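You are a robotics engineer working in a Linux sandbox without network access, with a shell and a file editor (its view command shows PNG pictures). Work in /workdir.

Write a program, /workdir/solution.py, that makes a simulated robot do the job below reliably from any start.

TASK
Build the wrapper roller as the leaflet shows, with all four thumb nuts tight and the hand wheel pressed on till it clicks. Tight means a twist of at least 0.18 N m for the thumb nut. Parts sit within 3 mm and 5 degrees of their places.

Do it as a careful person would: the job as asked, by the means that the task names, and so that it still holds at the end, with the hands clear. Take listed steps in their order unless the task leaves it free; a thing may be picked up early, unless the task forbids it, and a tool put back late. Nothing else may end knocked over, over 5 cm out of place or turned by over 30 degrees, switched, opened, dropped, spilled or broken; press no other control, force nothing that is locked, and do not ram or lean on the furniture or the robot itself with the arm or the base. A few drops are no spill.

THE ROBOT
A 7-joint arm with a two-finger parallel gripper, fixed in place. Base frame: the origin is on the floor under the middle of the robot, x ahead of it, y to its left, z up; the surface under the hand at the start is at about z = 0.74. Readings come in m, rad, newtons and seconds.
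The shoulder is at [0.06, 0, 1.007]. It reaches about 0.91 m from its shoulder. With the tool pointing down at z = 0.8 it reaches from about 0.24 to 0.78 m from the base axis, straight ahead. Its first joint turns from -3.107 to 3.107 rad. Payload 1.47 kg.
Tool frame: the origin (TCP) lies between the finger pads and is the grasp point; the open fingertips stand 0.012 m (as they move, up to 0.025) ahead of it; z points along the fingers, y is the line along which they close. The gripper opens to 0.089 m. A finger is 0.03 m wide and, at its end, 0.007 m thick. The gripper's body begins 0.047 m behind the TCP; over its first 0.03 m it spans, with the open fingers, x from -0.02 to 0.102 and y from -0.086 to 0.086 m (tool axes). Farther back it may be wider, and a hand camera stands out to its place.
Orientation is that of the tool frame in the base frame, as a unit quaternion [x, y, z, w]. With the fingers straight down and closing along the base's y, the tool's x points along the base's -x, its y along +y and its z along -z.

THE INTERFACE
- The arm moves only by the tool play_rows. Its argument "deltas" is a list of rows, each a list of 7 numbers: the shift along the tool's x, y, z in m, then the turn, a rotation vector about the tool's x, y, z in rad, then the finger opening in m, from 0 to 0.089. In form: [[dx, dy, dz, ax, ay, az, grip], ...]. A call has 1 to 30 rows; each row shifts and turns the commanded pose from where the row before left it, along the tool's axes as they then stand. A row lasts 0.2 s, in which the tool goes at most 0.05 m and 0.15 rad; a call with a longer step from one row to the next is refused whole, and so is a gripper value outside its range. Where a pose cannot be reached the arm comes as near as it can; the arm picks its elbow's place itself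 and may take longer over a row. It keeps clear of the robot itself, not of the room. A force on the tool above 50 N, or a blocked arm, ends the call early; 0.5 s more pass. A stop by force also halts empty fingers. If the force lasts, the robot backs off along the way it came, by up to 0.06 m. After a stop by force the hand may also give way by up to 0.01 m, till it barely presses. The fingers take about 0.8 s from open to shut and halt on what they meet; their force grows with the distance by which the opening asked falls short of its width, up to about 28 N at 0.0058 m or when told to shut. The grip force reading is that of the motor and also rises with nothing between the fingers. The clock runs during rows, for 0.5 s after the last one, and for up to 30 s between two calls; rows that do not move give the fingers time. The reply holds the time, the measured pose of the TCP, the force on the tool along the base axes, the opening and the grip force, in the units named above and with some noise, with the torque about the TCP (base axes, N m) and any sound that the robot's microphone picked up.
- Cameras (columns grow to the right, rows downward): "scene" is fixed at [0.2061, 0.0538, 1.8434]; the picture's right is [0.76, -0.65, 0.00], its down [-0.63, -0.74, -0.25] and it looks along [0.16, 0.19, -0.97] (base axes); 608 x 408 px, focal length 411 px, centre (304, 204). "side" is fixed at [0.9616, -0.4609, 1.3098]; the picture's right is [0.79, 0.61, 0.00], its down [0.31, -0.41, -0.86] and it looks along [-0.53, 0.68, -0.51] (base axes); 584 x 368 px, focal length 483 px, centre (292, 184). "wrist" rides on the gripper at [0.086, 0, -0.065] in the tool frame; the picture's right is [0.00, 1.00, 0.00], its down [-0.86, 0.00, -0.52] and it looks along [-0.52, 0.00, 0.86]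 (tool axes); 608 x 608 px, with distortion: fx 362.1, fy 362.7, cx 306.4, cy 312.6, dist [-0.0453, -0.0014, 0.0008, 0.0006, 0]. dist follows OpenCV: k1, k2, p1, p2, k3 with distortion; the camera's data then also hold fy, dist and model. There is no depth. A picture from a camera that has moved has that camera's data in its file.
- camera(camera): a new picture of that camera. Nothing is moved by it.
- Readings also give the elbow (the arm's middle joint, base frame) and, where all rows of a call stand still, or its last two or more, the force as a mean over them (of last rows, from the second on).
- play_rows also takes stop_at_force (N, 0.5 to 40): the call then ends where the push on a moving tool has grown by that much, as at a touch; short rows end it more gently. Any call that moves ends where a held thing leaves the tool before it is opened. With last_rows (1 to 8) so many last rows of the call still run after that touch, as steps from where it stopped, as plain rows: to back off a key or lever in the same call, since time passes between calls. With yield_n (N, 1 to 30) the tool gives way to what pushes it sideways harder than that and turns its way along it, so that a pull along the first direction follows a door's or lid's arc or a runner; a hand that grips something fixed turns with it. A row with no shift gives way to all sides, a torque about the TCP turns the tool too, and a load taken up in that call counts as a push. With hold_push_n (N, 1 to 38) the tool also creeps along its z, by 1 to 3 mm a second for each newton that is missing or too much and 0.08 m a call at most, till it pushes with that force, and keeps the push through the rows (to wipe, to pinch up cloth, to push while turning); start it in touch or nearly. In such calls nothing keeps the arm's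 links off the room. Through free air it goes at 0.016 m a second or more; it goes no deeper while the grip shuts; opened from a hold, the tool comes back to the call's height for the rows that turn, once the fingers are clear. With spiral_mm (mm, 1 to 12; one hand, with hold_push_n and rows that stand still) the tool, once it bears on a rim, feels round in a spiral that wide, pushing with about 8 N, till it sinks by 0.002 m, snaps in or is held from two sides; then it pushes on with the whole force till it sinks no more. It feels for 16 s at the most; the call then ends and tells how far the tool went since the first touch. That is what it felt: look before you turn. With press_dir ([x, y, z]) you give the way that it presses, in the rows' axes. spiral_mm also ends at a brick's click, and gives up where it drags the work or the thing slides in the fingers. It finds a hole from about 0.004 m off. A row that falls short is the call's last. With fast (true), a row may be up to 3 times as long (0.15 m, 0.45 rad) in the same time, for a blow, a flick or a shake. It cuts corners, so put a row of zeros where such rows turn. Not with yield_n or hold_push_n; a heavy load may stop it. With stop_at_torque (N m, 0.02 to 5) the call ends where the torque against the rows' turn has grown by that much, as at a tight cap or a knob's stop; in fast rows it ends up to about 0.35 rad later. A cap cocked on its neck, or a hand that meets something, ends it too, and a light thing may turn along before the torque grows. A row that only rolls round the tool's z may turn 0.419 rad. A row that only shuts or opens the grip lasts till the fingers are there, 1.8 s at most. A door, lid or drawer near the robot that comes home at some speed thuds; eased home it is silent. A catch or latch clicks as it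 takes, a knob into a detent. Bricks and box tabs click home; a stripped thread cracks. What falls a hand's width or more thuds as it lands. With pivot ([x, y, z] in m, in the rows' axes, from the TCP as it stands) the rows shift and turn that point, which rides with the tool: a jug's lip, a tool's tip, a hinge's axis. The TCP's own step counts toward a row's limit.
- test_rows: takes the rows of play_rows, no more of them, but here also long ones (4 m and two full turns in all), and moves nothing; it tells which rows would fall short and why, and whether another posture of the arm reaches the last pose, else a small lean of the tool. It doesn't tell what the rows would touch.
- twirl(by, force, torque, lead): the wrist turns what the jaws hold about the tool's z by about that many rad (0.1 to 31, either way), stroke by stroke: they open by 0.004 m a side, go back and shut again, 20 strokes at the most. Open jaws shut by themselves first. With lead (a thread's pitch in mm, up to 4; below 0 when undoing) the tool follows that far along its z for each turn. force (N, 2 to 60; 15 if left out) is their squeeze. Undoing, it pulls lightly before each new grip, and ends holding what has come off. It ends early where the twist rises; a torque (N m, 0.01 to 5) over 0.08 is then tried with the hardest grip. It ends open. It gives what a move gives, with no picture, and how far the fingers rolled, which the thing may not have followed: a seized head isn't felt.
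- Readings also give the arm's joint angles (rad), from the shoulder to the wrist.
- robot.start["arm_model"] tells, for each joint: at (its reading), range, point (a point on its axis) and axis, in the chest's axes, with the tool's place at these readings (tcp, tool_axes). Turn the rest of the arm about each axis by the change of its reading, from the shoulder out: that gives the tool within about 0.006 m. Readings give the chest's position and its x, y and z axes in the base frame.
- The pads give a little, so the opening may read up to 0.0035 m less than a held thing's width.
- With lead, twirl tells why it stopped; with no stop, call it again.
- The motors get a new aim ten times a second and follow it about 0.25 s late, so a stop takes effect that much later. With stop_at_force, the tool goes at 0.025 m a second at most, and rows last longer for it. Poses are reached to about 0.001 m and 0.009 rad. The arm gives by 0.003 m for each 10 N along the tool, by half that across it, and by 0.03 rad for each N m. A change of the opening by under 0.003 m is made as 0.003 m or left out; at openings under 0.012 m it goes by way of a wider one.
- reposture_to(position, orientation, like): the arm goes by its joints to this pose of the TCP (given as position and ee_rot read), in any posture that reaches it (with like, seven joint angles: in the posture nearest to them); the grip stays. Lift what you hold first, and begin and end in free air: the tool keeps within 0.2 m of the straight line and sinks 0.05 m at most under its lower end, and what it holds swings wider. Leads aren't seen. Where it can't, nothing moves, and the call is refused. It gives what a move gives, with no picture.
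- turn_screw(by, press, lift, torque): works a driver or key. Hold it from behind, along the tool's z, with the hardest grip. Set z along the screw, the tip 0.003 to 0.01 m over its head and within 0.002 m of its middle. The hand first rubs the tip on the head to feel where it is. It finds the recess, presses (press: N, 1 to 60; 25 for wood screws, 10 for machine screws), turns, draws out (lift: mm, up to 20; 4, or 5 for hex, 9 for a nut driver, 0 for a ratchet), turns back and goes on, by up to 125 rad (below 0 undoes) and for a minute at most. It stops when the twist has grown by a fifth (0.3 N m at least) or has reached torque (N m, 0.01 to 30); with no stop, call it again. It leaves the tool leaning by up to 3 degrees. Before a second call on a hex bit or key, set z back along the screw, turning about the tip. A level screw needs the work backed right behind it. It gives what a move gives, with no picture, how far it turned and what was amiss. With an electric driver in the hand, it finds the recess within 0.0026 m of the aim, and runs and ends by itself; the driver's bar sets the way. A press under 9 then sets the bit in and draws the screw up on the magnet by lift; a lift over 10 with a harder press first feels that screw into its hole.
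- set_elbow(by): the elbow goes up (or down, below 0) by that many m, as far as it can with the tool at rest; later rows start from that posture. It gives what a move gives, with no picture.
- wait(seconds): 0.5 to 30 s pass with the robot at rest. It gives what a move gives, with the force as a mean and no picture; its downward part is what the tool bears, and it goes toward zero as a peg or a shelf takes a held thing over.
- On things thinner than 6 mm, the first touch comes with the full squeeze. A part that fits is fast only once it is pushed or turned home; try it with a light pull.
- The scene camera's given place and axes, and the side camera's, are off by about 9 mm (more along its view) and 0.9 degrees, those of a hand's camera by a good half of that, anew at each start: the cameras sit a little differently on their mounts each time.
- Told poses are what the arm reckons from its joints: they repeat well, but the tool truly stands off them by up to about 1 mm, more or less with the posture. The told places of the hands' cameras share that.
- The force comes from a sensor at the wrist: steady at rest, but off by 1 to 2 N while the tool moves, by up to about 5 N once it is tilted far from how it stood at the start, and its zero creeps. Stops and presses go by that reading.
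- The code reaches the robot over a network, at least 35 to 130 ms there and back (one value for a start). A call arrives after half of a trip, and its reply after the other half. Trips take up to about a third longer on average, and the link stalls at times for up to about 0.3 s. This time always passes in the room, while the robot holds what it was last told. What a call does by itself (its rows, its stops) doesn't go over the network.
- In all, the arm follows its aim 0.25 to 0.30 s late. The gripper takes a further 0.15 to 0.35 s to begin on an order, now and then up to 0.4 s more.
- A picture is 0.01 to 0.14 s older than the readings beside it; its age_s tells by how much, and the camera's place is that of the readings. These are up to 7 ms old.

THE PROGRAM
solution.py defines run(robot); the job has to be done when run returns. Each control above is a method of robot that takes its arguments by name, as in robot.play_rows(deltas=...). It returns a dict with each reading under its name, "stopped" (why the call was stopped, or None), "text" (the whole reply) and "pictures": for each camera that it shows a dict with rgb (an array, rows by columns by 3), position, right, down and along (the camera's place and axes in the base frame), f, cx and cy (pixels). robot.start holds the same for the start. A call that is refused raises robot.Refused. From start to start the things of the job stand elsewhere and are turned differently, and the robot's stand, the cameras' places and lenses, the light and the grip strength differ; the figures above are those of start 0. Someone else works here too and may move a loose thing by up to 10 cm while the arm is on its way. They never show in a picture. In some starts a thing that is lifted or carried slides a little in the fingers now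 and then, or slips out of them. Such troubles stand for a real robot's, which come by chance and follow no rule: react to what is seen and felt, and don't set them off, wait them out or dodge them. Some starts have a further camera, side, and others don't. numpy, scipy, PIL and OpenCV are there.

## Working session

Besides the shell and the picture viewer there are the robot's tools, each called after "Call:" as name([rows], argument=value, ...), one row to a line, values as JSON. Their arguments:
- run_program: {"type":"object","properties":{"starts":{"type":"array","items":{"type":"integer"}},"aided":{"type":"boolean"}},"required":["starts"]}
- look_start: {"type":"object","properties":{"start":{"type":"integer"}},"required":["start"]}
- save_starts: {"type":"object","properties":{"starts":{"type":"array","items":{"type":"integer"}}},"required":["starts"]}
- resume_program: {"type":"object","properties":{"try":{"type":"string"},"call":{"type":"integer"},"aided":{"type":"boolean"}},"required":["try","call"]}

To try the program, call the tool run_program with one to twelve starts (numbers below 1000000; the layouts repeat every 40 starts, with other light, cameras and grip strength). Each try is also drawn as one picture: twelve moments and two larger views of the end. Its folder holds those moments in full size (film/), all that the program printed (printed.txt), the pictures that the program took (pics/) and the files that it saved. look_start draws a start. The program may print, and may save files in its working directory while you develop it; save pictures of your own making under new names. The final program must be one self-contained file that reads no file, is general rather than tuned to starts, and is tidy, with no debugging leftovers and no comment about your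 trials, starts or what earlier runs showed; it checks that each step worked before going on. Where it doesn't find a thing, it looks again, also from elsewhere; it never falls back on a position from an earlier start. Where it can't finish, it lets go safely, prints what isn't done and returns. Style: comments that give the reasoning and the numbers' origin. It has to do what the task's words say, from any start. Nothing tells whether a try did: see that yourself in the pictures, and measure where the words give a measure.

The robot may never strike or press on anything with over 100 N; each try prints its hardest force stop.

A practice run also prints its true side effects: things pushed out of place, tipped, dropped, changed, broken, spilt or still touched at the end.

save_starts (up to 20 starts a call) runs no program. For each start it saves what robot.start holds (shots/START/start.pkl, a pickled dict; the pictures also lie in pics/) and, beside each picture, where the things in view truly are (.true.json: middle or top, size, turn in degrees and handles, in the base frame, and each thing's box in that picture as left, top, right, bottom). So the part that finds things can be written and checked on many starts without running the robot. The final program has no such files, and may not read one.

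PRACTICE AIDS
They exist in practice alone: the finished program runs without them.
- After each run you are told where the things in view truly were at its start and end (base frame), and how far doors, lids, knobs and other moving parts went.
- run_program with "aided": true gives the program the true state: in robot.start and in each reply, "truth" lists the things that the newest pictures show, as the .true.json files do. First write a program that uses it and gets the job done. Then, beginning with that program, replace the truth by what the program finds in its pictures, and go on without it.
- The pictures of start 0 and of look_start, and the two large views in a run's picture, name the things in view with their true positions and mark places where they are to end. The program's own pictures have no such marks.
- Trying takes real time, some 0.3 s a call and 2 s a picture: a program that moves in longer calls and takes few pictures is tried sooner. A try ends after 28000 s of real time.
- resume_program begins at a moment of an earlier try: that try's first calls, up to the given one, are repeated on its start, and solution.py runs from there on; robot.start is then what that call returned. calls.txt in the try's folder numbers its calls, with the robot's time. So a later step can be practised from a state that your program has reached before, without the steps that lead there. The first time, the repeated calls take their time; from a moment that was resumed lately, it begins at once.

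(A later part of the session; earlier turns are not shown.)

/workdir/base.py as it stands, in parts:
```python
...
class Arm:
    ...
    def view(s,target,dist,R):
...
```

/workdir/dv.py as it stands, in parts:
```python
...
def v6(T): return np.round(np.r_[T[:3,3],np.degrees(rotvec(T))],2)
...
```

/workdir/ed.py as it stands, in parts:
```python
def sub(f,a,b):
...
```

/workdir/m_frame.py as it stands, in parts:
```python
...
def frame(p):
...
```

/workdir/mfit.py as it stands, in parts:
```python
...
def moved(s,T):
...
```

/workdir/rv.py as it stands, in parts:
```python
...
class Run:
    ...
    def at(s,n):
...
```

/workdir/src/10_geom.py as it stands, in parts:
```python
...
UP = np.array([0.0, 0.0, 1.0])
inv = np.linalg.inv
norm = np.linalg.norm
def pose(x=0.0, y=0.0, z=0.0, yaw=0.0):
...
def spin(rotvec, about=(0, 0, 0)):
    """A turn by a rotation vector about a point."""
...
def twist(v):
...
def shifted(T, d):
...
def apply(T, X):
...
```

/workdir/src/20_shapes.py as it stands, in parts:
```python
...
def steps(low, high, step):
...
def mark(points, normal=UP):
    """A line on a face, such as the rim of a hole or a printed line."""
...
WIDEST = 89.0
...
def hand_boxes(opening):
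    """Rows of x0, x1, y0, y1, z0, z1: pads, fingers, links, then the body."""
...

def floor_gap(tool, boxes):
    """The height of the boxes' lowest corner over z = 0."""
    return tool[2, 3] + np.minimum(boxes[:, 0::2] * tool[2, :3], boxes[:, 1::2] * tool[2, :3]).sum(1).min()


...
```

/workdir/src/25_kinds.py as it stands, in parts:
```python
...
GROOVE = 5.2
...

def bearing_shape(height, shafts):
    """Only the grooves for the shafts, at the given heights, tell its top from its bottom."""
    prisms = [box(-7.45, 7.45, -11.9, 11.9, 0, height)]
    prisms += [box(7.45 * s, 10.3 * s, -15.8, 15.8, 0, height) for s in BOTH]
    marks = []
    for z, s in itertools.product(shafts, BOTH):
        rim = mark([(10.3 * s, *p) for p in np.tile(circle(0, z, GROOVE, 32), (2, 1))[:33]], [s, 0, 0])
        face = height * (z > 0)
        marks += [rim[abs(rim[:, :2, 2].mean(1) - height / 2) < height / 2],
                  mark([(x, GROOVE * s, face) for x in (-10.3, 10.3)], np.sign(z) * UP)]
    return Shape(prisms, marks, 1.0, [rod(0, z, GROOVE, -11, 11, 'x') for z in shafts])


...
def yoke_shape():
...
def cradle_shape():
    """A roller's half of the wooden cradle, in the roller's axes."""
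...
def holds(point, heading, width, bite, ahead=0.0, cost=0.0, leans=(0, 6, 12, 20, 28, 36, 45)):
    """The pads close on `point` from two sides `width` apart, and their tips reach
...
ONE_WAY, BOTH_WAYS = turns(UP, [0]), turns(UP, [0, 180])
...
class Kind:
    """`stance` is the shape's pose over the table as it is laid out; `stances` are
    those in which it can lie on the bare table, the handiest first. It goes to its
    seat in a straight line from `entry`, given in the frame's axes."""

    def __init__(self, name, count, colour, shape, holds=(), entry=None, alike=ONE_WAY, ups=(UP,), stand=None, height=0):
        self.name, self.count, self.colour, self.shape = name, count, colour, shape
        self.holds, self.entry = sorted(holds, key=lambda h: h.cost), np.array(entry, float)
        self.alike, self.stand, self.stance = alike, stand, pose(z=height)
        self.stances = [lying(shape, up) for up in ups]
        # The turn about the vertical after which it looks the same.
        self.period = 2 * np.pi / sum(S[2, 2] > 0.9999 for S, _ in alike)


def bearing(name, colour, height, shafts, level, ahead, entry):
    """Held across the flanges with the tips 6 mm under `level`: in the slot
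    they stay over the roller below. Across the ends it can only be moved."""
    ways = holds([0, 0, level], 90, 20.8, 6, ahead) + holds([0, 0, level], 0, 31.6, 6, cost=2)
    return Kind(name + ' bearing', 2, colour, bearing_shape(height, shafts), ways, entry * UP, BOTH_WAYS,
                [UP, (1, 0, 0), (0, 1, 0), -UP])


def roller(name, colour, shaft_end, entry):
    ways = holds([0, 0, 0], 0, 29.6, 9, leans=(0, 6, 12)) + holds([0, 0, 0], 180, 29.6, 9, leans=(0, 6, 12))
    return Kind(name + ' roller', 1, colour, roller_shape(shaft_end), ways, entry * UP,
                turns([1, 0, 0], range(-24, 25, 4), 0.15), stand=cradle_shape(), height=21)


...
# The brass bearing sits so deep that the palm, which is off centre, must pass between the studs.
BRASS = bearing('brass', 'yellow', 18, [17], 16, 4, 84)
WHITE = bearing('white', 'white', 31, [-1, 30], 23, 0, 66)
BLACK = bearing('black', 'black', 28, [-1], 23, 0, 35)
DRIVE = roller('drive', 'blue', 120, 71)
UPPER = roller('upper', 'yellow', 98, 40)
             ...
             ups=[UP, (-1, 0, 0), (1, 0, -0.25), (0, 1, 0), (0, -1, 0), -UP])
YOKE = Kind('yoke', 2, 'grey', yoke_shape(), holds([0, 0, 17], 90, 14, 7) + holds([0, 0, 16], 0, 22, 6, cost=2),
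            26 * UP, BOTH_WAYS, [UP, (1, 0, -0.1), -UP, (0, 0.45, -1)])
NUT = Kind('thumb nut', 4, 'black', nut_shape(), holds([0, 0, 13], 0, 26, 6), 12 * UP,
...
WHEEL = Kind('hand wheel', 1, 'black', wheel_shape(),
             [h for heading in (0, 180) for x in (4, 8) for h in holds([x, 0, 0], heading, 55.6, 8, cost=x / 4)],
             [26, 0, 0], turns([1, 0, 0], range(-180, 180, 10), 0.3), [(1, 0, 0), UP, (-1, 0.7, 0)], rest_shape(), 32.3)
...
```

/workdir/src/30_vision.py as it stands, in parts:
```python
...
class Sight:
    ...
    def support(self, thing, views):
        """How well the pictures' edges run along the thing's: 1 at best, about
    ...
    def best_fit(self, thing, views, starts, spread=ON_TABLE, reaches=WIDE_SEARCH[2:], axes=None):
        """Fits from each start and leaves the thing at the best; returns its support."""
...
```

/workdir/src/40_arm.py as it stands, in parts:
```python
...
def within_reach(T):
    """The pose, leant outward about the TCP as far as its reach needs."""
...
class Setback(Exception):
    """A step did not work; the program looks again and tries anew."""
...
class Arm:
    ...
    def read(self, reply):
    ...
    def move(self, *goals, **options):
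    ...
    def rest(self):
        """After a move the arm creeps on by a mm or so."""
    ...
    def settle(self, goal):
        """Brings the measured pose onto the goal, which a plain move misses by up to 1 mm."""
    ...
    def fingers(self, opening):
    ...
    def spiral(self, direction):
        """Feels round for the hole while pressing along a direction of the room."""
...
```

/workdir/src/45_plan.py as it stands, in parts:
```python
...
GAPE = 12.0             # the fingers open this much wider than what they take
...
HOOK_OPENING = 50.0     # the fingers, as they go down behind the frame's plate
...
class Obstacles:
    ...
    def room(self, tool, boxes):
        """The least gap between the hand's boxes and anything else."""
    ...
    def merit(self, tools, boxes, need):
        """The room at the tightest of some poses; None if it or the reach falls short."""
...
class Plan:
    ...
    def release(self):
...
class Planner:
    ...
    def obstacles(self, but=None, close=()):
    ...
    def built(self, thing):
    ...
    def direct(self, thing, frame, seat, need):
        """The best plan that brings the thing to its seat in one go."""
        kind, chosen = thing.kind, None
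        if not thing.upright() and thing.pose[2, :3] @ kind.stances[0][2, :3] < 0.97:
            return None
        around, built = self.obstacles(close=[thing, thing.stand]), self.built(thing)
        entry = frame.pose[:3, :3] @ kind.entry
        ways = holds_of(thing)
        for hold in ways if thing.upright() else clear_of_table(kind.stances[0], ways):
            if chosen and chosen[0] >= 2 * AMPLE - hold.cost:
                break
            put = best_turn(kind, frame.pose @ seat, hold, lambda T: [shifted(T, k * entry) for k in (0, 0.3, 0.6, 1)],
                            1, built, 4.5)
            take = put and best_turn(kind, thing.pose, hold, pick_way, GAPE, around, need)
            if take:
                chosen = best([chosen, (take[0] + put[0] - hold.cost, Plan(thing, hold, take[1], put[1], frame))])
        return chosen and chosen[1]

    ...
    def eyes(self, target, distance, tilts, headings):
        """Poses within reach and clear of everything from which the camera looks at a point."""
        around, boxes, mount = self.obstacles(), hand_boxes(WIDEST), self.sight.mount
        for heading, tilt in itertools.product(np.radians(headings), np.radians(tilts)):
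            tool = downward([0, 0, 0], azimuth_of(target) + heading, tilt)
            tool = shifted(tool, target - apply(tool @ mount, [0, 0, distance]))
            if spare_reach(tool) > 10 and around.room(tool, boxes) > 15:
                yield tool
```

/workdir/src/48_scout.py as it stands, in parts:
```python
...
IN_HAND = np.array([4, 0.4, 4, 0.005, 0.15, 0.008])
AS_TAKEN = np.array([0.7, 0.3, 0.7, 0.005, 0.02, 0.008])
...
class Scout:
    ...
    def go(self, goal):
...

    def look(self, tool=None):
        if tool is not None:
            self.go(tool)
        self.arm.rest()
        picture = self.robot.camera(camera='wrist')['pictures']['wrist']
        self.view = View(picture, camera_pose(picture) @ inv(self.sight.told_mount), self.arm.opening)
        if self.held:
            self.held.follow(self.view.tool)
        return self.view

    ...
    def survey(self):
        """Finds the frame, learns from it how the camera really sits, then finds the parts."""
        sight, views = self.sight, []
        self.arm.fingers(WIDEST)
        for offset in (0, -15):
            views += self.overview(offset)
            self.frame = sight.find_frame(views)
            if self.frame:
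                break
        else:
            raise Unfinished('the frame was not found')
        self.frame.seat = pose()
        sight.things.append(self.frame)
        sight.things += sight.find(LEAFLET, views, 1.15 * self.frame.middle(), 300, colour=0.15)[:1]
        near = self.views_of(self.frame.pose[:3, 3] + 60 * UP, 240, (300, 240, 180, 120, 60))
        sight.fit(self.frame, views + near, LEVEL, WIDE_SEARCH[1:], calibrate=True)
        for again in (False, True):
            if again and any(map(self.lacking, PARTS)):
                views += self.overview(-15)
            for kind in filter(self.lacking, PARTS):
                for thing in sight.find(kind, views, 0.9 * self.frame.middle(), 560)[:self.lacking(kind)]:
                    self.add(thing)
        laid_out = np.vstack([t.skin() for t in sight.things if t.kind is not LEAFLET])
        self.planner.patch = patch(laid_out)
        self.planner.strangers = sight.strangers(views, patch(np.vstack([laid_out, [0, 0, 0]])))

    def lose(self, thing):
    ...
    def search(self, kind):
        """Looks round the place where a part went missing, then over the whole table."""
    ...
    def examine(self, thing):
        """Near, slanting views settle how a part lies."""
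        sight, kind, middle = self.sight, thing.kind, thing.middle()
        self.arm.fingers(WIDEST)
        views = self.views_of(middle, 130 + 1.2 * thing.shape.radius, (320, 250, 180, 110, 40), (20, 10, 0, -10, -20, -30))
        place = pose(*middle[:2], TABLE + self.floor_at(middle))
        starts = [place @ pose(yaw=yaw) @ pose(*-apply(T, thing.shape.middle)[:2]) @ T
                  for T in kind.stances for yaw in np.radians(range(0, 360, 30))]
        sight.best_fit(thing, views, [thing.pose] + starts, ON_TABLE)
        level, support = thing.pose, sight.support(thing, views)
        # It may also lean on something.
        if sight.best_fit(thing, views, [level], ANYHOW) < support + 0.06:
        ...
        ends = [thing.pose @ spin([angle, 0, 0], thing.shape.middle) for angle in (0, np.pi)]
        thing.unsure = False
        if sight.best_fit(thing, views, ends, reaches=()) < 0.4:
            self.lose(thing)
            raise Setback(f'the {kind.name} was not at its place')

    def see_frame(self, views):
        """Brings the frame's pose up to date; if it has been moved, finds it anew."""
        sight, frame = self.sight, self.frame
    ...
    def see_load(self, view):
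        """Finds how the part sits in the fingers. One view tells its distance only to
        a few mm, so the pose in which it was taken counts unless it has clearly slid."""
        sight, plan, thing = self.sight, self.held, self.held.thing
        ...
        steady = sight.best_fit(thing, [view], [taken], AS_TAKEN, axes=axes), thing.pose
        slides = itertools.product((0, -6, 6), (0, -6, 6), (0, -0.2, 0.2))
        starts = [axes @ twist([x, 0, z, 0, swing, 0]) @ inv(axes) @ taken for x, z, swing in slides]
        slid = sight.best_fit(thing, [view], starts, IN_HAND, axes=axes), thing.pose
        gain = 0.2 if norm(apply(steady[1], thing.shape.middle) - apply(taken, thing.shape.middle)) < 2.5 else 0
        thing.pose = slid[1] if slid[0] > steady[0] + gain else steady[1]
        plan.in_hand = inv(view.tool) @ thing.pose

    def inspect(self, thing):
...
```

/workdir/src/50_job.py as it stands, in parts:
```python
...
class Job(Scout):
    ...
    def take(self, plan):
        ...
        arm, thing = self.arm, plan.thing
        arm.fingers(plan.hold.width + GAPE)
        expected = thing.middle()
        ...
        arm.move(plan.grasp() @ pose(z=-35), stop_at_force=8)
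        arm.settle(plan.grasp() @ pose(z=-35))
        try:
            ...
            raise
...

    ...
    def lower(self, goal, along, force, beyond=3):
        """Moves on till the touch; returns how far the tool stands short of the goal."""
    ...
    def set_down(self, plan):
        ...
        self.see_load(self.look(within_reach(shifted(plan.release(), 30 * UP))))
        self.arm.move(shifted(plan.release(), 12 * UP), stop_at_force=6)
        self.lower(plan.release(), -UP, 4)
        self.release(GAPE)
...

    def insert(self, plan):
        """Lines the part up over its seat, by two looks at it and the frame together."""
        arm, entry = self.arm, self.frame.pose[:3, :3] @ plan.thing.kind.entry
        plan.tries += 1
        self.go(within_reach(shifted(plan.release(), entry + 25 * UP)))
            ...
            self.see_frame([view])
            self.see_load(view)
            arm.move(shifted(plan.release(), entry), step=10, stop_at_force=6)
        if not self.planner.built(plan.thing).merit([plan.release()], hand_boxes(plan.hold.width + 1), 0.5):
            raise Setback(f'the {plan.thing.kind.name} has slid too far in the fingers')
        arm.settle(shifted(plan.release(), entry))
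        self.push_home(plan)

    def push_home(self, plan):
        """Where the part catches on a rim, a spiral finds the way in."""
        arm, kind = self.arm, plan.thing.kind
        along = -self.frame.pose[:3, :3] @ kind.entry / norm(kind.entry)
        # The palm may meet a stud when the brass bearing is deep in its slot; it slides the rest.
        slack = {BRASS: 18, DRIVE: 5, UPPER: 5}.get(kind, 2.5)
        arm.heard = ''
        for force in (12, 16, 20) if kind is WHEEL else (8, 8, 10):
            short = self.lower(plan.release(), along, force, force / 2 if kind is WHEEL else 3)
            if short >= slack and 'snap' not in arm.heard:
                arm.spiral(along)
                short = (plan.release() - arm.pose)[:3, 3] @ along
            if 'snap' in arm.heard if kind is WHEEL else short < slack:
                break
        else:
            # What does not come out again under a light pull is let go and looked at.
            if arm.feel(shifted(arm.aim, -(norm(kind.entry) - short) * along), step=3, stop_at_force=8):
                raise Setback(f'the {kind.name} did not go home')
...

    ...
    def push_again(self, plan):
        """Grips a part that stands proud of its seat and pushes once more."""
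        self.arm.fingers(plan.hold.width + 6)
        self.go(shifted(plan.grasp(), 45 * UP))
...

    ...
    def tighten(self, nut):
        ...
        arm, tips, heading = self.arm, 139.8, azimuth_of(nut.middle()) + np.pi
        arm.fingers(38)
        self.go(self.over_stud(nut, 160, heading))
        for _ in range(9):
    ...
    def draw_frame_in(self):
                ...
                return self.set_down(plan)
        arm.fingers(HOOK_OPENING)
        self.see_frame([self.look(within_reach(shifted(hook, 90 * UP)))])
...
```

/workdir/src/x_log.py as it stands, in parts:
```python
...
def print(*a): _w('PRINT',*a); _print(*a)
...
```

```bash
cd /workdir; python3 - <<'EOF'
from ed import sub
sub('25_kinds.py','''def bearing_shape(height, shafts):
    """Only the grooves for the shafts, at the given heights, tell its top from its bottom."""''','''def bearing_shape(height, shafts):
    """Only the grooves for the shafts, at heights 0 or `height`, tell its top from its bottom."""''')
sub('25_kinds.py','''        face = height * (z > 0)
        marks += [rim[abs(rim[:, :2, 2].mean(1) - height / 2) < height / 2],
                  mark([(x, GROOVE * s, face) for x in (-10.3, 10.3)], np.sign(z) * UP)]
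''','''        marks += [rim[abs(rim[:, :2, 2].mean(1) - height / 2) < height / 2],
                  mark([(x, GROOVE * s, z) for x in (-10.3, 10.3)], UP if z else -UP)]
''')
sub('25_kinds.py','''    seat in a straight line from `entry`, given in the frame's axes."""

    def __init__(self, name, count, colour, shape, holds=(), entry=None, alike=ONE_WAY, ups=(UP,), stand=None, height=0):
''','''    seat in a straight line from `entry`, given in the frame's axes. It is let go
    `early` mm before the seat, or up to `slack` more where the hand is stopped."""

    def __init__(self, name, count, colour, shape, holds=(), entry=None, alike=ONE_WAY, ups=(UP,),
                 stand=None, height=0, early=0, slack=2.5):
''')
sub('25_kinds.py','''        self.stances = [lying''','''        self.early, self.slack = early, slack
        self.stances = [lying''')
sub('25_kinds.py','''def bearing(name, colour, height, shafts, level, ahead, entry):
    """Held across the flanges with the tips 6 mm under `level`: in the slot
    they stay over the roller below. Across the ends it can only be moved."""
    ways = holds([0, 0, level], 90, 20.8, 6, ahead) + holds([0, 0, level], 0, 31.6, 6, cost=2)
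    return Kind(name + ' bearing', 2, colour, bearing_shape(height, shafts), ways, entry * UP, BOTH_WAYS,
                [UP, (1, 0, 0), (0, 1, 0), -UP])
''','''def bearing(name, colour, height, shafts, tips, ahead, entry, early, slack):
    """Held across the flanges, as deep as the pads go: their tips are `tips` over its foot.
    So it is let go in the slot before the hand meets the posts or the roller below, and
    slides the rest. A leaning tool takes it higher up; across the ends it is only moved."""
    bite = (height - tips) / 2
    ways = (holds([0, 0, tips + bite], 90, 20.8, bite, ahead) + holds([0, 0, height - 3], 90, 20.8, 7, ahead, 4)
            + holds([0, 0, height - 3], 0, 31.6, 7, cost=6))
    alike, ups = BOTH_WAYS, [UP, (1, 0, 0), (0, 1, 0), -UP]
    if len(shafts) == 2:
        alike, ups = alike + [(spin([np.pi, 0, 0], height / 2 * UP) @ S, 0) for S, _ in alike], ups[:3]
    return Kind(name + ' bearing', 2, colour, bearing_shape(height, shafts), ways, entry * UP, alike, ups,
                early=early, slack=slack)
''')
sub('25_kinds.py','''stand=cradle_shape(), height=21)''','''stand=cradle_shape(), height=21, slack=5)''')
sub('25_kinds.py','''BRASS = bearing('brass', 'yellow', 18, [17], 16, 4, 84)
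WHITE = bearing('white', 'white', 31, [-1, 30], 23, 0, 66)
BLACK = bearing('black', 'black', 28, [-1], 23, 0, 35)
''','''BRASS = bearing('brass', 'yellow', 18, [18], tips=4, ahead=4, entry=84, early=8, slack=17)
WHITE = bearing('white', 'white', 31, [0, 31], tips=7, ahead=0, entry=66, early=12, slack=6)
BLACK = bearing('black', 'black', 28, [0], tips=6, ahead=0, entry=35, early=12, slack=6)
''')
sub('25_kinds.py','''holds([0, 0, 17], 90, 14, 7) + holds([0, 0, 16], 0, 22, 6, cost=2),
''','''
            holds([0, 0, 12], 90, 14, 8) + holds([0, 0, 17], 90, 14, 7, cost=4) + holds([0, 0, 16], 0, 22, 6, cost=6),
''')
sub('25_kinds.py',"yoke_shape(), \n","yoke_shape(),\n")
sub('20_shapes.py','''def floor_gap(''','''# All that the fingers sweep as they open and shut.
SWEEP = np.vstack([hand_boxes(WIDEST), [-16, 16, -45, 45, -47, 25]])


def floor_gap(''')
sub('45_plan.py','''        around, boxes, mount = self.obstacles(), hand_boxes(WIDEST), self.sight.mount
''','''        around, mount = self.obstacles(), self.sight.mount
''')
sub('45_plan.py','''around.room(tool, boxes) > 15:''','''around.room(tool, SWEEP) > 12:''')
sub('45_plan.py','''        entry = frame.pose[:3, :3] @ kind.entry
''','''        way_in = np.outer(steps(kind.early / norm(kind.entry), 1, 0.3), frame.pose[:3, :3] @ kind.entry)
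''')
sub('45_plan.py','''lambda T: [shifted(T, k * entry) for k in (0, 0.3, 0.6, 1)],
                            1, built, 4.5)''','''lambda T: [shifted(T, d) for d in way_in], 1, built, 4.5)''')
sub('48_scout.py','''    def look(self''','''    def set_fingers(self, opening):
        """Rises first, till the empty fingers have room to move."""
        if opening != self.arm.grip:
            around = self.planner.obstacles()
            tools = (within_reach(shifted(self.arm.aim, z * UP)) for z in range(15, 200, 15))
            if around.room(self.arm.aim, SWEEP) < 8:
                self.arm.move(next((tool for tool in tools if around.room(tool, SWEEP) > 8), self.arm.aim))
            self.arm.fingers(opening)

    def look(self''')
s=open('src/48_scout.py').read(); s=s.replace('self.arm.fingers(WIDEST)','self.set_fingers(WIDEST)'); open('src/48_scout.py','w').write(s)
sub('50_job.py','arm.fingers(plan.hold.width + GAPE)','self.set_fingers(plan.hold.width + GAPE)')
sub('50_job.py','self.arm.fingers(plan.hold.width + 6)','self.set_fingers(plan.hold.width + 6)')
sub('50_job.py','''        arm.fingers(38)
        self.go(''','''        self.set_fingers(38)
        self.go(''')
sub('50_job.py','arm.fingers(HOOK_OPENING)','self.set_fingers(HOOK_OPENING)')
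sub('50_job.py','''        self.arm.move(shifted(plan.release(), 12 * UP), stop_at_force=6)
''','')
sub('50_job.py','''        if not self.planner.built(plan.thing).merit([plan.release()], hand_boxes(plan.hold.width + 1), 0.5):
            raise Setback(f'the {plan.thing.kind.name} has slid too far in the fingers')
        arm.settle(''','''        arm.settle(''')
sub('50_job.py','''        arm, entry = self.arm, self.frame.pose[:3, :3] @ plan.thing.kind.entry
''','''        arm, kind = self.arm, plan.thing.kind
        entry, boxes = self.frame.pose[:3, :3] @ kind.entry, hand_boxes(plan.hold.width + 1)
''')
sub('50_job.py','''            self.see_load(view)
            arm.move(''','''            if self.see_load(view) < 0.4 or not self.planner.built(plan.thing).merit(
                    [shifted(plan.release(), kind.early * UP), shifted(plan.release(), entry)], boxes, 2):
                raise Setback(f'the {kind.name} has slid too far in the fingers')
            arm.move(''')
sub('50_job.py','''        # The palm may meet a stud when the brass bearing is deep in its slot; it slides the rest.
        slack = {BRASS: 18, DRIVE: 5, UPPER: 5}.get(kind, 2.5)
        arm.heard = ''
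''','''        goal, arm.heard = shifted(plan.release(), kind.early * UP), ''
''')
sub('50_job.py','''            short = self.lower(plan.release(), along, force, force / 2 if kind is WHEEL else 3)
            if short >= slack and 'snap' not in arm.heard:
                arm.spiral(along)
                short = (plan.release() - arm.pose)[:3, 3] @ along
            if 'snap' in arm.heard if kind is WHEEL else short < slack:
''','''            short = self.lower(goal, along, force, force / 2 if kind is WHEEL else 0 if kind.early else 3)
            if short >= kind.slack and 'snap' not in arm.heard:
                arm.spiral(along)
                short = (goal - arm.pose)[:3, 3] @ along
            if 'snap' in arm.heard if kind is WHEEL else short < kind.slack:
''')
sub('50_job.py','-(norm(kind.entry) - short) * along','(short + kind.early - norm(kind.entry)) * along')
sub('48_scout.py','''        """Finds how the part sits in the fingers. One view tells its distance only to
        a few mm, so the pose in which it was taken counts unless it has clearly slid."""''','''        """Finds how the part sits in the fingers, and returns the support. One view tells its distance
        only to a few mm, so the pose in which it was taken counts unless it has clearly slid."""''')
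sub('48_scout.py','''        slides = itertools.product((0, -6, 6), (0, -6, 6), (0, -0.2, 0.2))
''','''        slides = itertools.product((-6, 0, 6), range(-5, 21, 5), (-0.4, -0.2, 0, 0.2, 0.4))
''')
sub('48_scout.py','''        gain = 0.2 if norm(apply(steady[1], thing.shape.middle) - apply(taken, thing.shape.middle)) < 2.5 else 0
        thing.pose = slid[1] if slid[0] > steady[0] + gain else steady[1]
        plan.in_hand = inv(view.tool) @ thing.pose
''','''        support, thing.pose = slid if slid[0] > steady[0] + 0.16 else steady
        plan.in_hand = inv(view.tool) @ thing.pose
        return support
''')
sub('48_scout.py','''        thing.unsure = False
        if sight.best_fit(thing, views, ends, reaches=()) < 0.4:
            self.lose(thing)
            raise Setback(f'the {kind.name} was not at its place')
''','''        if sight.best_fit(thing, views, ends, reaches=()) < 0.4:
            self.lose(thing)
            raise Setback(f'the {kind.name} was not at its place')
        thing.pose = max((thing.pose @ turn for turn, cost in kind.alike if not cost), key=lambda T: T[2, 2].round(2))
        thing.unsure = False
''')
EOF
./mk.sh src/x_log.py; export OMP_NUM_THREADS=1 OPENBLAS_NUM_THREADS=1
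cat > t10.py <<'EOF'
"see_load offline on logged pictures"
from rv import *
import re,collections
out=collections.defaultdict(list)
for run in sys.argv[1:]:
    r=Run(run); seen=set()
    for l in open(r.d+'/log.txt'):
        if 'TAKE' in l: first=True
        m=re.search(r'load +p(\d+)',l)
        if not m: continue
        n=int(m.group(1)); S,v,h,x=r.at(n)
        if first: in_hand=inv(v.tool)@h.pose; first=False
        taken=v.tool@in_hand; axes=v.tool@pose(0,0,17); t0=time.time()
        a=S.best_fit(h,[v],[taken],AS_TAKEN,axes=axes); A=h.pose
        sl=itertools.product((-6, 0, 6), range(-5, 21, 5), (-0.4, -0.2, 0, 0.2, 0.4))
        b=S.best_fit(h,[v],[axes@twist([x,0,z,0,s,0])@inv(axes)@taken for x,z,s in sl],IN_HAND,axes=axes); d=v6(inv(axes)@h.pose@inv(taken)@axes)
        out[h.kind.name[:5]].append((a,b))
        if b-a>.11 or norm(d[:3])>5: print(run[4:],n,h.kind.name[:5],'%.2f %.2f'%(a,b),d[[0,2,4]].round(1),'%.1fs'%(time.time()-t0))
for k,o in out.items(): o=np.array(o); print(k,len(o),'steady',np.percentile(o[:,0],[0,10,50]).round(2),'best',np.percentile(o.max(1),[0,10,50]).round(2))
EOF
(python3 t10.py 026_start{1,2,3,4} > v/o1 &  python3 t10.py 026_start{5,7,8,57} > v/o2; wait); cat v/o1 v/o2
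```

```text
1835 solution.py
Still running in the background as job /tmp/bash_jobs.1000/7a046306a03a (pid 5440).
```

```bash
cd /workdir; ls; ls /tmp/bash_jobs.1000/7a046306a03a; cat /tmp/bash_jobs.1000/7a046306a03a/rc 2>/dev/null; wc -l v/o1 v/o2; ps aux | grep python | head; wc -l src/*.py
```

```text
__pycache__
base.py
cal.pkl
ds.py
dv.py
ed.py
ev.py
geo.py
lg.sh
lst.py
m_frame.py
m_parts.py
mfit.py
mk.sh
mont.py
pf.pkl
pf2.pkl
pics
runs
rv.py
shots
solution.py
src
st.py
start0
t.py
t10.py
t2.py
t3.py
t4.py
t5.py
t6.py
t7.py
t8.py
t9.py
v
pid
stderr
stdout
waiter
0 v/o1
0 v/o2
0 total
agent     5477  0.0  0.0   4320  2656 ?        S    21:03   0:00 grep python
    71 src/10_geom.py
   170 src/20_shapes.py
   255 src/25_kinds.py
   303 src/30_vision.py
   200 src/40_arm.py
   257 src/45_plan.py
   235 src/48_scout.py
   273 src/50_job.py
    79 src/x_arm0.py
    31 src/x_common.py
    39 src/x_data.py
    14 src/x_exp.py
    71 src/x_log.py
    10 src/x_mech.py
  2008 total
```

```bash
cd /workdir; cat t10.py; cat v/o1 v/o2 | head -120
```

```text
"see_load offline on logged pictures"
from rv import *
import re,collections
out=collections.defaultdict(list)
for run in sys.argv[1:]:
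    r=Run(run); seen=set()
    for l in open(r.d+'/log.txt'):
        if 'TAKE' in l: first=True
        m=re.search(r'load +p(\d+)',l)
        if not m: continue
        n=int(m.group(1)); S,v,h,x=r.at(n)
        if first: in_hand=inv(v.tool)@h.pose; first=False
        taken=v.tool@in_hand; axes=v.tool@pose(0,0,17); t0=time.time()
        a=S.best_fit(h,[v],[taken],AS_TAKEN,axes=axes); A=h.pose
        sl=itertools.product((-6, 0, 6), range(-5, 21, 5), (-0.4, -0.2, 0, 0.2, 0.4))
        b=S.best_fit(h,[v],[axes@twist([x,0,z,0,s,0])@inv(axes)@taken for x,z,s in sl],IN_HAND,axes=axes); d=v6(inv(axes)@h.pose@inv(taken)@axes)
        out[h.kind.name[:5]].append((a,b))
        if b-a>.11 or norm(d[:3])>5: print(run[4:],n,h.kind.name[:5],'%.2f %.2f'%(a,b),d[[0,2,4]].round(1),'%.1fs'%(time.time()-t0))
for k,o in out.items(): o=np.array(o); print(k,len(o),'steady',np.percentile(o[:,0],[0,10,50]).round(2),'best',np.percentile(o.max(1),[0,10,50]).round(2))
```

```bash
cd /workdir; cat src/10_geom.py src/20_shapes.py
```

```text
import contextlib
import copy
import functools
import itertools

import cv2
import numpy as np
from scipy.spatial import cKDTree
from scipy.spatial.transform import Rotation


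# --------------------------------------------------------------------------
# Poses: 4 x 4 matrices, lengths in mm, angles in rad
# --------------------------------------------------------------------------

UP = np.array([0.0, 0.0, 1.0])
inv = np.linalg.inv
norm = np.linalg.norm


def pose(x=0.0, y=0.0, z=0.0, yaw=0.0):
    c, s = np.cos(yaw), np.sin(yaw)
    return np.array([[c, -s, 0, x], [s, c, 0, y], [0, 0, 1, z], [0, 0, 0, 1.0]])


def rigid(rotation, position=(0, 0, 0)):
    T = np.eye(4)
    T[:3, :3], T[:3, 3] = rotation, position
    return T


def spin(rotvec, about=(0, 0, 0)):
    """A turn by a rotation vector about a point."""
    R = cv2.Rodrigues(np.array(rotvec, float))[0]
    return rigid(R, about - R @ about)


def twist(v):
    return rigid(cv2.Rodrigues(np.array(v[3:], float))[0], v[:3])


def shifted(T, d):
    return rigid(T[:3, :3], T[:3, 3] + d)


def apply(T, X):
    return np.asarray(X, float) @ T[:3, :3].T + T[:3, 3]


def rotvec(R):
    return Rotation.from_matrix(R[:3, :3]).as_rotvec()


def yaw_of(T):
    return np.arctan2(T[1, 0], T[0, 0])


def wrap(angle):
    return (angle + np.pi) % (2 * np.pi) - np.pi


def downward(position, heading, tilt=0.0):
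    """The tool pointing down, its camera looking toward `heading`; a tilt
    above 0 swings the fingers that way too."""
    h = np.array([np.cos(heading), np.sin(heading), 0])
    return rigid(np.c_[-h, np.cross(UP, h), -UP], position) @ spin([0, -tilt, 0])


def between(A, B, share):
    T = A @ spin(rotvec(inv(A) @ B) * share)
    return rigid(T[:3, :3], A[:3, 3] + share * (B[:3, 3] - A[:3, 3]))


# --------------------------------------------------------------------------
# Shapes: bundles of convex prisms, with points along their edges and skin
# --------------------------------------------------------------------------

AXES = {'z': [0, 1, 2], 'x': [2, 0, 1]}


def steps(low, high, step):
    return np.linspace(low, high, int(np.ceil((high - low) / step)) + 1)


def circle(u, v, radius, corners=20):
    angles = np.arange(corners) * 2 * np.pi / corners
    return np.c_[u + radius * np.cos(angles), v + radius * np.sin(angles)]


class Prism:
    """A convex, anticlockwise polygon in (x, y), drawn out along z; or one in
    (y, z), drawn out along x. Each edge is two ends and its faces' normals."""

    def __init__(self, polygon, low, high, axis='z'):
        def lifted(flat, level):
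            return np.c_[flat, np.full(len(flat), level)][:, AXES[axis]]

        polygon = np.array(polygon, float)
        foot, top, up = lifted(polygon, low), lifted(polygon, high), UP[AXES[axis]]
        sides = np.cross(np.roll(foot, -1, 0) - foot, up)
        sides /= norm(sides, axis=1)[:, None]
        ups = np.tile(up, (len(foot), 1))
        self.corners = np.vstack([foot, top])
        self.normals = np.vstack([sides, up, -up])
        self.offsets = np.r_[(sides * foot).sum(1), high, -low]
        self.edges = np.vstack([np.stack([foot, np.roll(foot, -1, 0), sides, -ups], 1),
                                np.stack([top, np.roll(top, -1, 0), sides, ups], 1),
                                np.stack([foot, top, sides, np.roll(sides, 1, 0)], 1)])

    def depth(self, X):
        """How far inside the points lie."""
        return (self.offsets - X @ self.normals.T).min(1)

    def skin(self, step):
        """Points on the surface: a grid, its outer layer pulled onto the faces."""
        spans = [steps(a, b, step) for a, b in zip(self.corners.min(0), self.corners.max(0))]
        X = np.stack(np.meshgrid(*spans), -1).reshape(-1, 3)
        X = X[abs(self.depth(X)) < 0.6 * step]
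        face = (self.offsets - X @ self.normals.T).argmin(1)
        X = X + self.normals[face] * self.depth(X)[:, None]
        return X[self.depth(X) > -0.2]


def box(x0, x1, y0, y1, z0, z1):
    (x0, x1), (y0, y1) = sorted([x0, x1]), sorted([y0, y1])
    return Prism([(x0, y0), (x1, y0), (x1, y1), (x0, y1)], z0, z1)


def rod(u, v, radius, low, high, axis='z', corners=20):
    return Prism(circle(u, v, radius, corners), low, high, axis)


def patch(points):
    """The smallest convex area of the table's plane that holds the points."""
    return Prism(cv2.convexHull(np.float32(points)[:, None, :2].copy())[:, 0], -1e4, 1e4)


def mark(points, normal=UP):
    """A line on a face, such as the rim of a hole or a printed line."""
    points = np.array(points, float)
    normals = np.tile(normal, (len(points) - 1, 1))
    return np.stack([points[:-1], points[1:], normals, normals], 1)


def hole(u, v, radius, level, axis='z', side=1):
    rim = np.c_[circle(u, v, radius, 12), np.full(12, level)][:, AXES[axis]]
    return mark([*rim, rim[0]], side * UP[AXES[axis]])


class Shape:
    """`grooves` only take away the edges that they cut through."""

    def __init__(self, prisms, marks=(), step=1.5, grooves=()):
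        self.prisms = prisms
        self.corners = np.vstack([p.corners for p in prisms])
        self.middle = (self.corners.min(0) + self.corners.max(0)) / 2
        self.radius = norm(self.corners - self.middle, axis=1).max()
        a, b, n1, n2 = np.vstack([p.edges for p in prisms] + list(marks)).transpose(1, 0, 2)
        lengths = norm(b - a, axis=1)
        counts = np.maximum(1, np.round(lengths / step)).astype(int)
        i = np.repeat(np.arange(len(a)), counts)
        shares = np.concatenate([(np.arange(n) + 0.5) / n for n in counts])
        X, n1, n2 = a[i] + (b - a)[i] * shares[:, None], n1[i], n2[i]
        # A bend under 40 degrees belongs to a round face and shows only as its outline.
        bend = (n1 * n2).sum(1)
        sharp = (bend < 0.75) | (bend > 0.999)
        # Where two prisms join flush, no edge shows.
        left, right, ahead = (self.holds(X + 0.3 * d) for d in (n1 - n2, n2 - n1, n1 + n2))
        real = ~((left ^ right) & ~ahead & (bend < 0.75))
        for groove in grooves:
            real &= groove.depth(X) < 0.3
        self.points, self.n1, self.n2, self.sharp = X[real], n1[real], n2[real], sharp[real]
        self.spans = ((b - a) / counts[:, None])[i][real]
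        self.skin = np.vstack([p.skin(2 * step) for p in prisms])
        self.centre = self.skin.mean(0)     # near enough to its centre of mass

    def holds(self, X):
        return np.any([p.depth(X) > 0 for p in self.prisms], 0)

    def hides(self, X, eye):
        """Which points are hidden from the eye by this shape."""
        rays = (eye - X) / norm(eye - X, axis=1)[:, None]
        near = norm(np.cross(self.middle - X, rays), axis=1) < self.radius
        hidden = np.zeros(len(X), bool)
        if near.any():
            X, rays = X[near], rays[near]
            for p in self.prisms:
                slope = rays @ p.normals.T
                slope[abs(slope) < 1e-9] = 1e-9
                meet = (p.offsets - 0.15 - X @ p.normals.T) / slope
                enters, leaves = np.where(slope < 0, meet, 0).max(1), np.where(slope > 0, meet, 1e9).min(1)
                hidden[near] |= (enters.clip(0) < leaves) & (enters < norm(eye - X, axis=1))
        return hidden

    def outline(self, eye):
        """The edge points that an eye sees, as indices."""
        one, other = (((eye - self.points) * n).sum(1) > 0 for n in (self.n1, self.n2))
        i = np.flatnonzero(np.where(self.sharp, one | other, one ^ other))
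        return i[~self.hides(self.points[i], eye)]


# --------------------------------------------------------------------------
# The hand, in tool axes
# --------------------------------------------------------------------------

WIDEST = 89.0


def tip_length(opening):
    """The fingers swing on 55 mm links, so their tips run ahead as they shut:
    12 mm beyond the TCP when open, 25 mm when shut."""
    return np.sqrt(55 ** 2 - (35.5 - (WIDEST - opening) / 2) ** 2) - 30.0


@functools.lru_cache
def hand_boxes(opening):
    """Rows of x0, x1, y0, y1, z0, z1: pads, fingers, links, then the body."""
    y, z = opening / 2, tip_length(opening)
    finger = [(-15, 15, y, y + 7.5, z - 14, z), (-16, 16, y, y + 11, z - 38, z - 14),
              (-16, 16, y + 3, y + 23, z - 52, z - 38), (-19, 19, y + 3, y + 41, -110, z - 52)]
    mirrored = [(x0, x1, -y1, -y0, z0, z1) for x0, x1, y0, y1, z0, z1 in finger]
    return np.array(finger + mirrored + [
        (-20, 27, -38, 38, -65, -47), (-23, 30, -45, 45, -110, -65),    # palm
        (27, 70, -16, 16, -110, -62), (70, 102, -16, 16, -100, -50),    # bracket, camera
        (-62, 45, -45, 45, -160, -85), (-55, 55, -55, 55, -300, -160)])  # motor box, wrist


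# All that the fingers sweep as they open and shut.
SWEEP = np.vstack([hand_boxes(WIDEST), [-16, 16, -45, 45, -47, 25]])


def floor_gap(tool, boxes):
    """The height of the boxes' lowest corner over z = 0."""
    return tool[2, 3] + np.minimum(boxes[:, 0::2] * tool[2, :3], boxes[:, 1::2] * tool[2, :3]).sum(1).min()


@functools.lru_cache
def finger_shape(opening):
    """What of the hand stands in the camera's view, with a little to spare."""
    boxes = hand_boxes(opening)[:8] + [-1, 1, 0, 0, 0, 1]
    return Shape([box(*b) for b in boxes], step=50)
```

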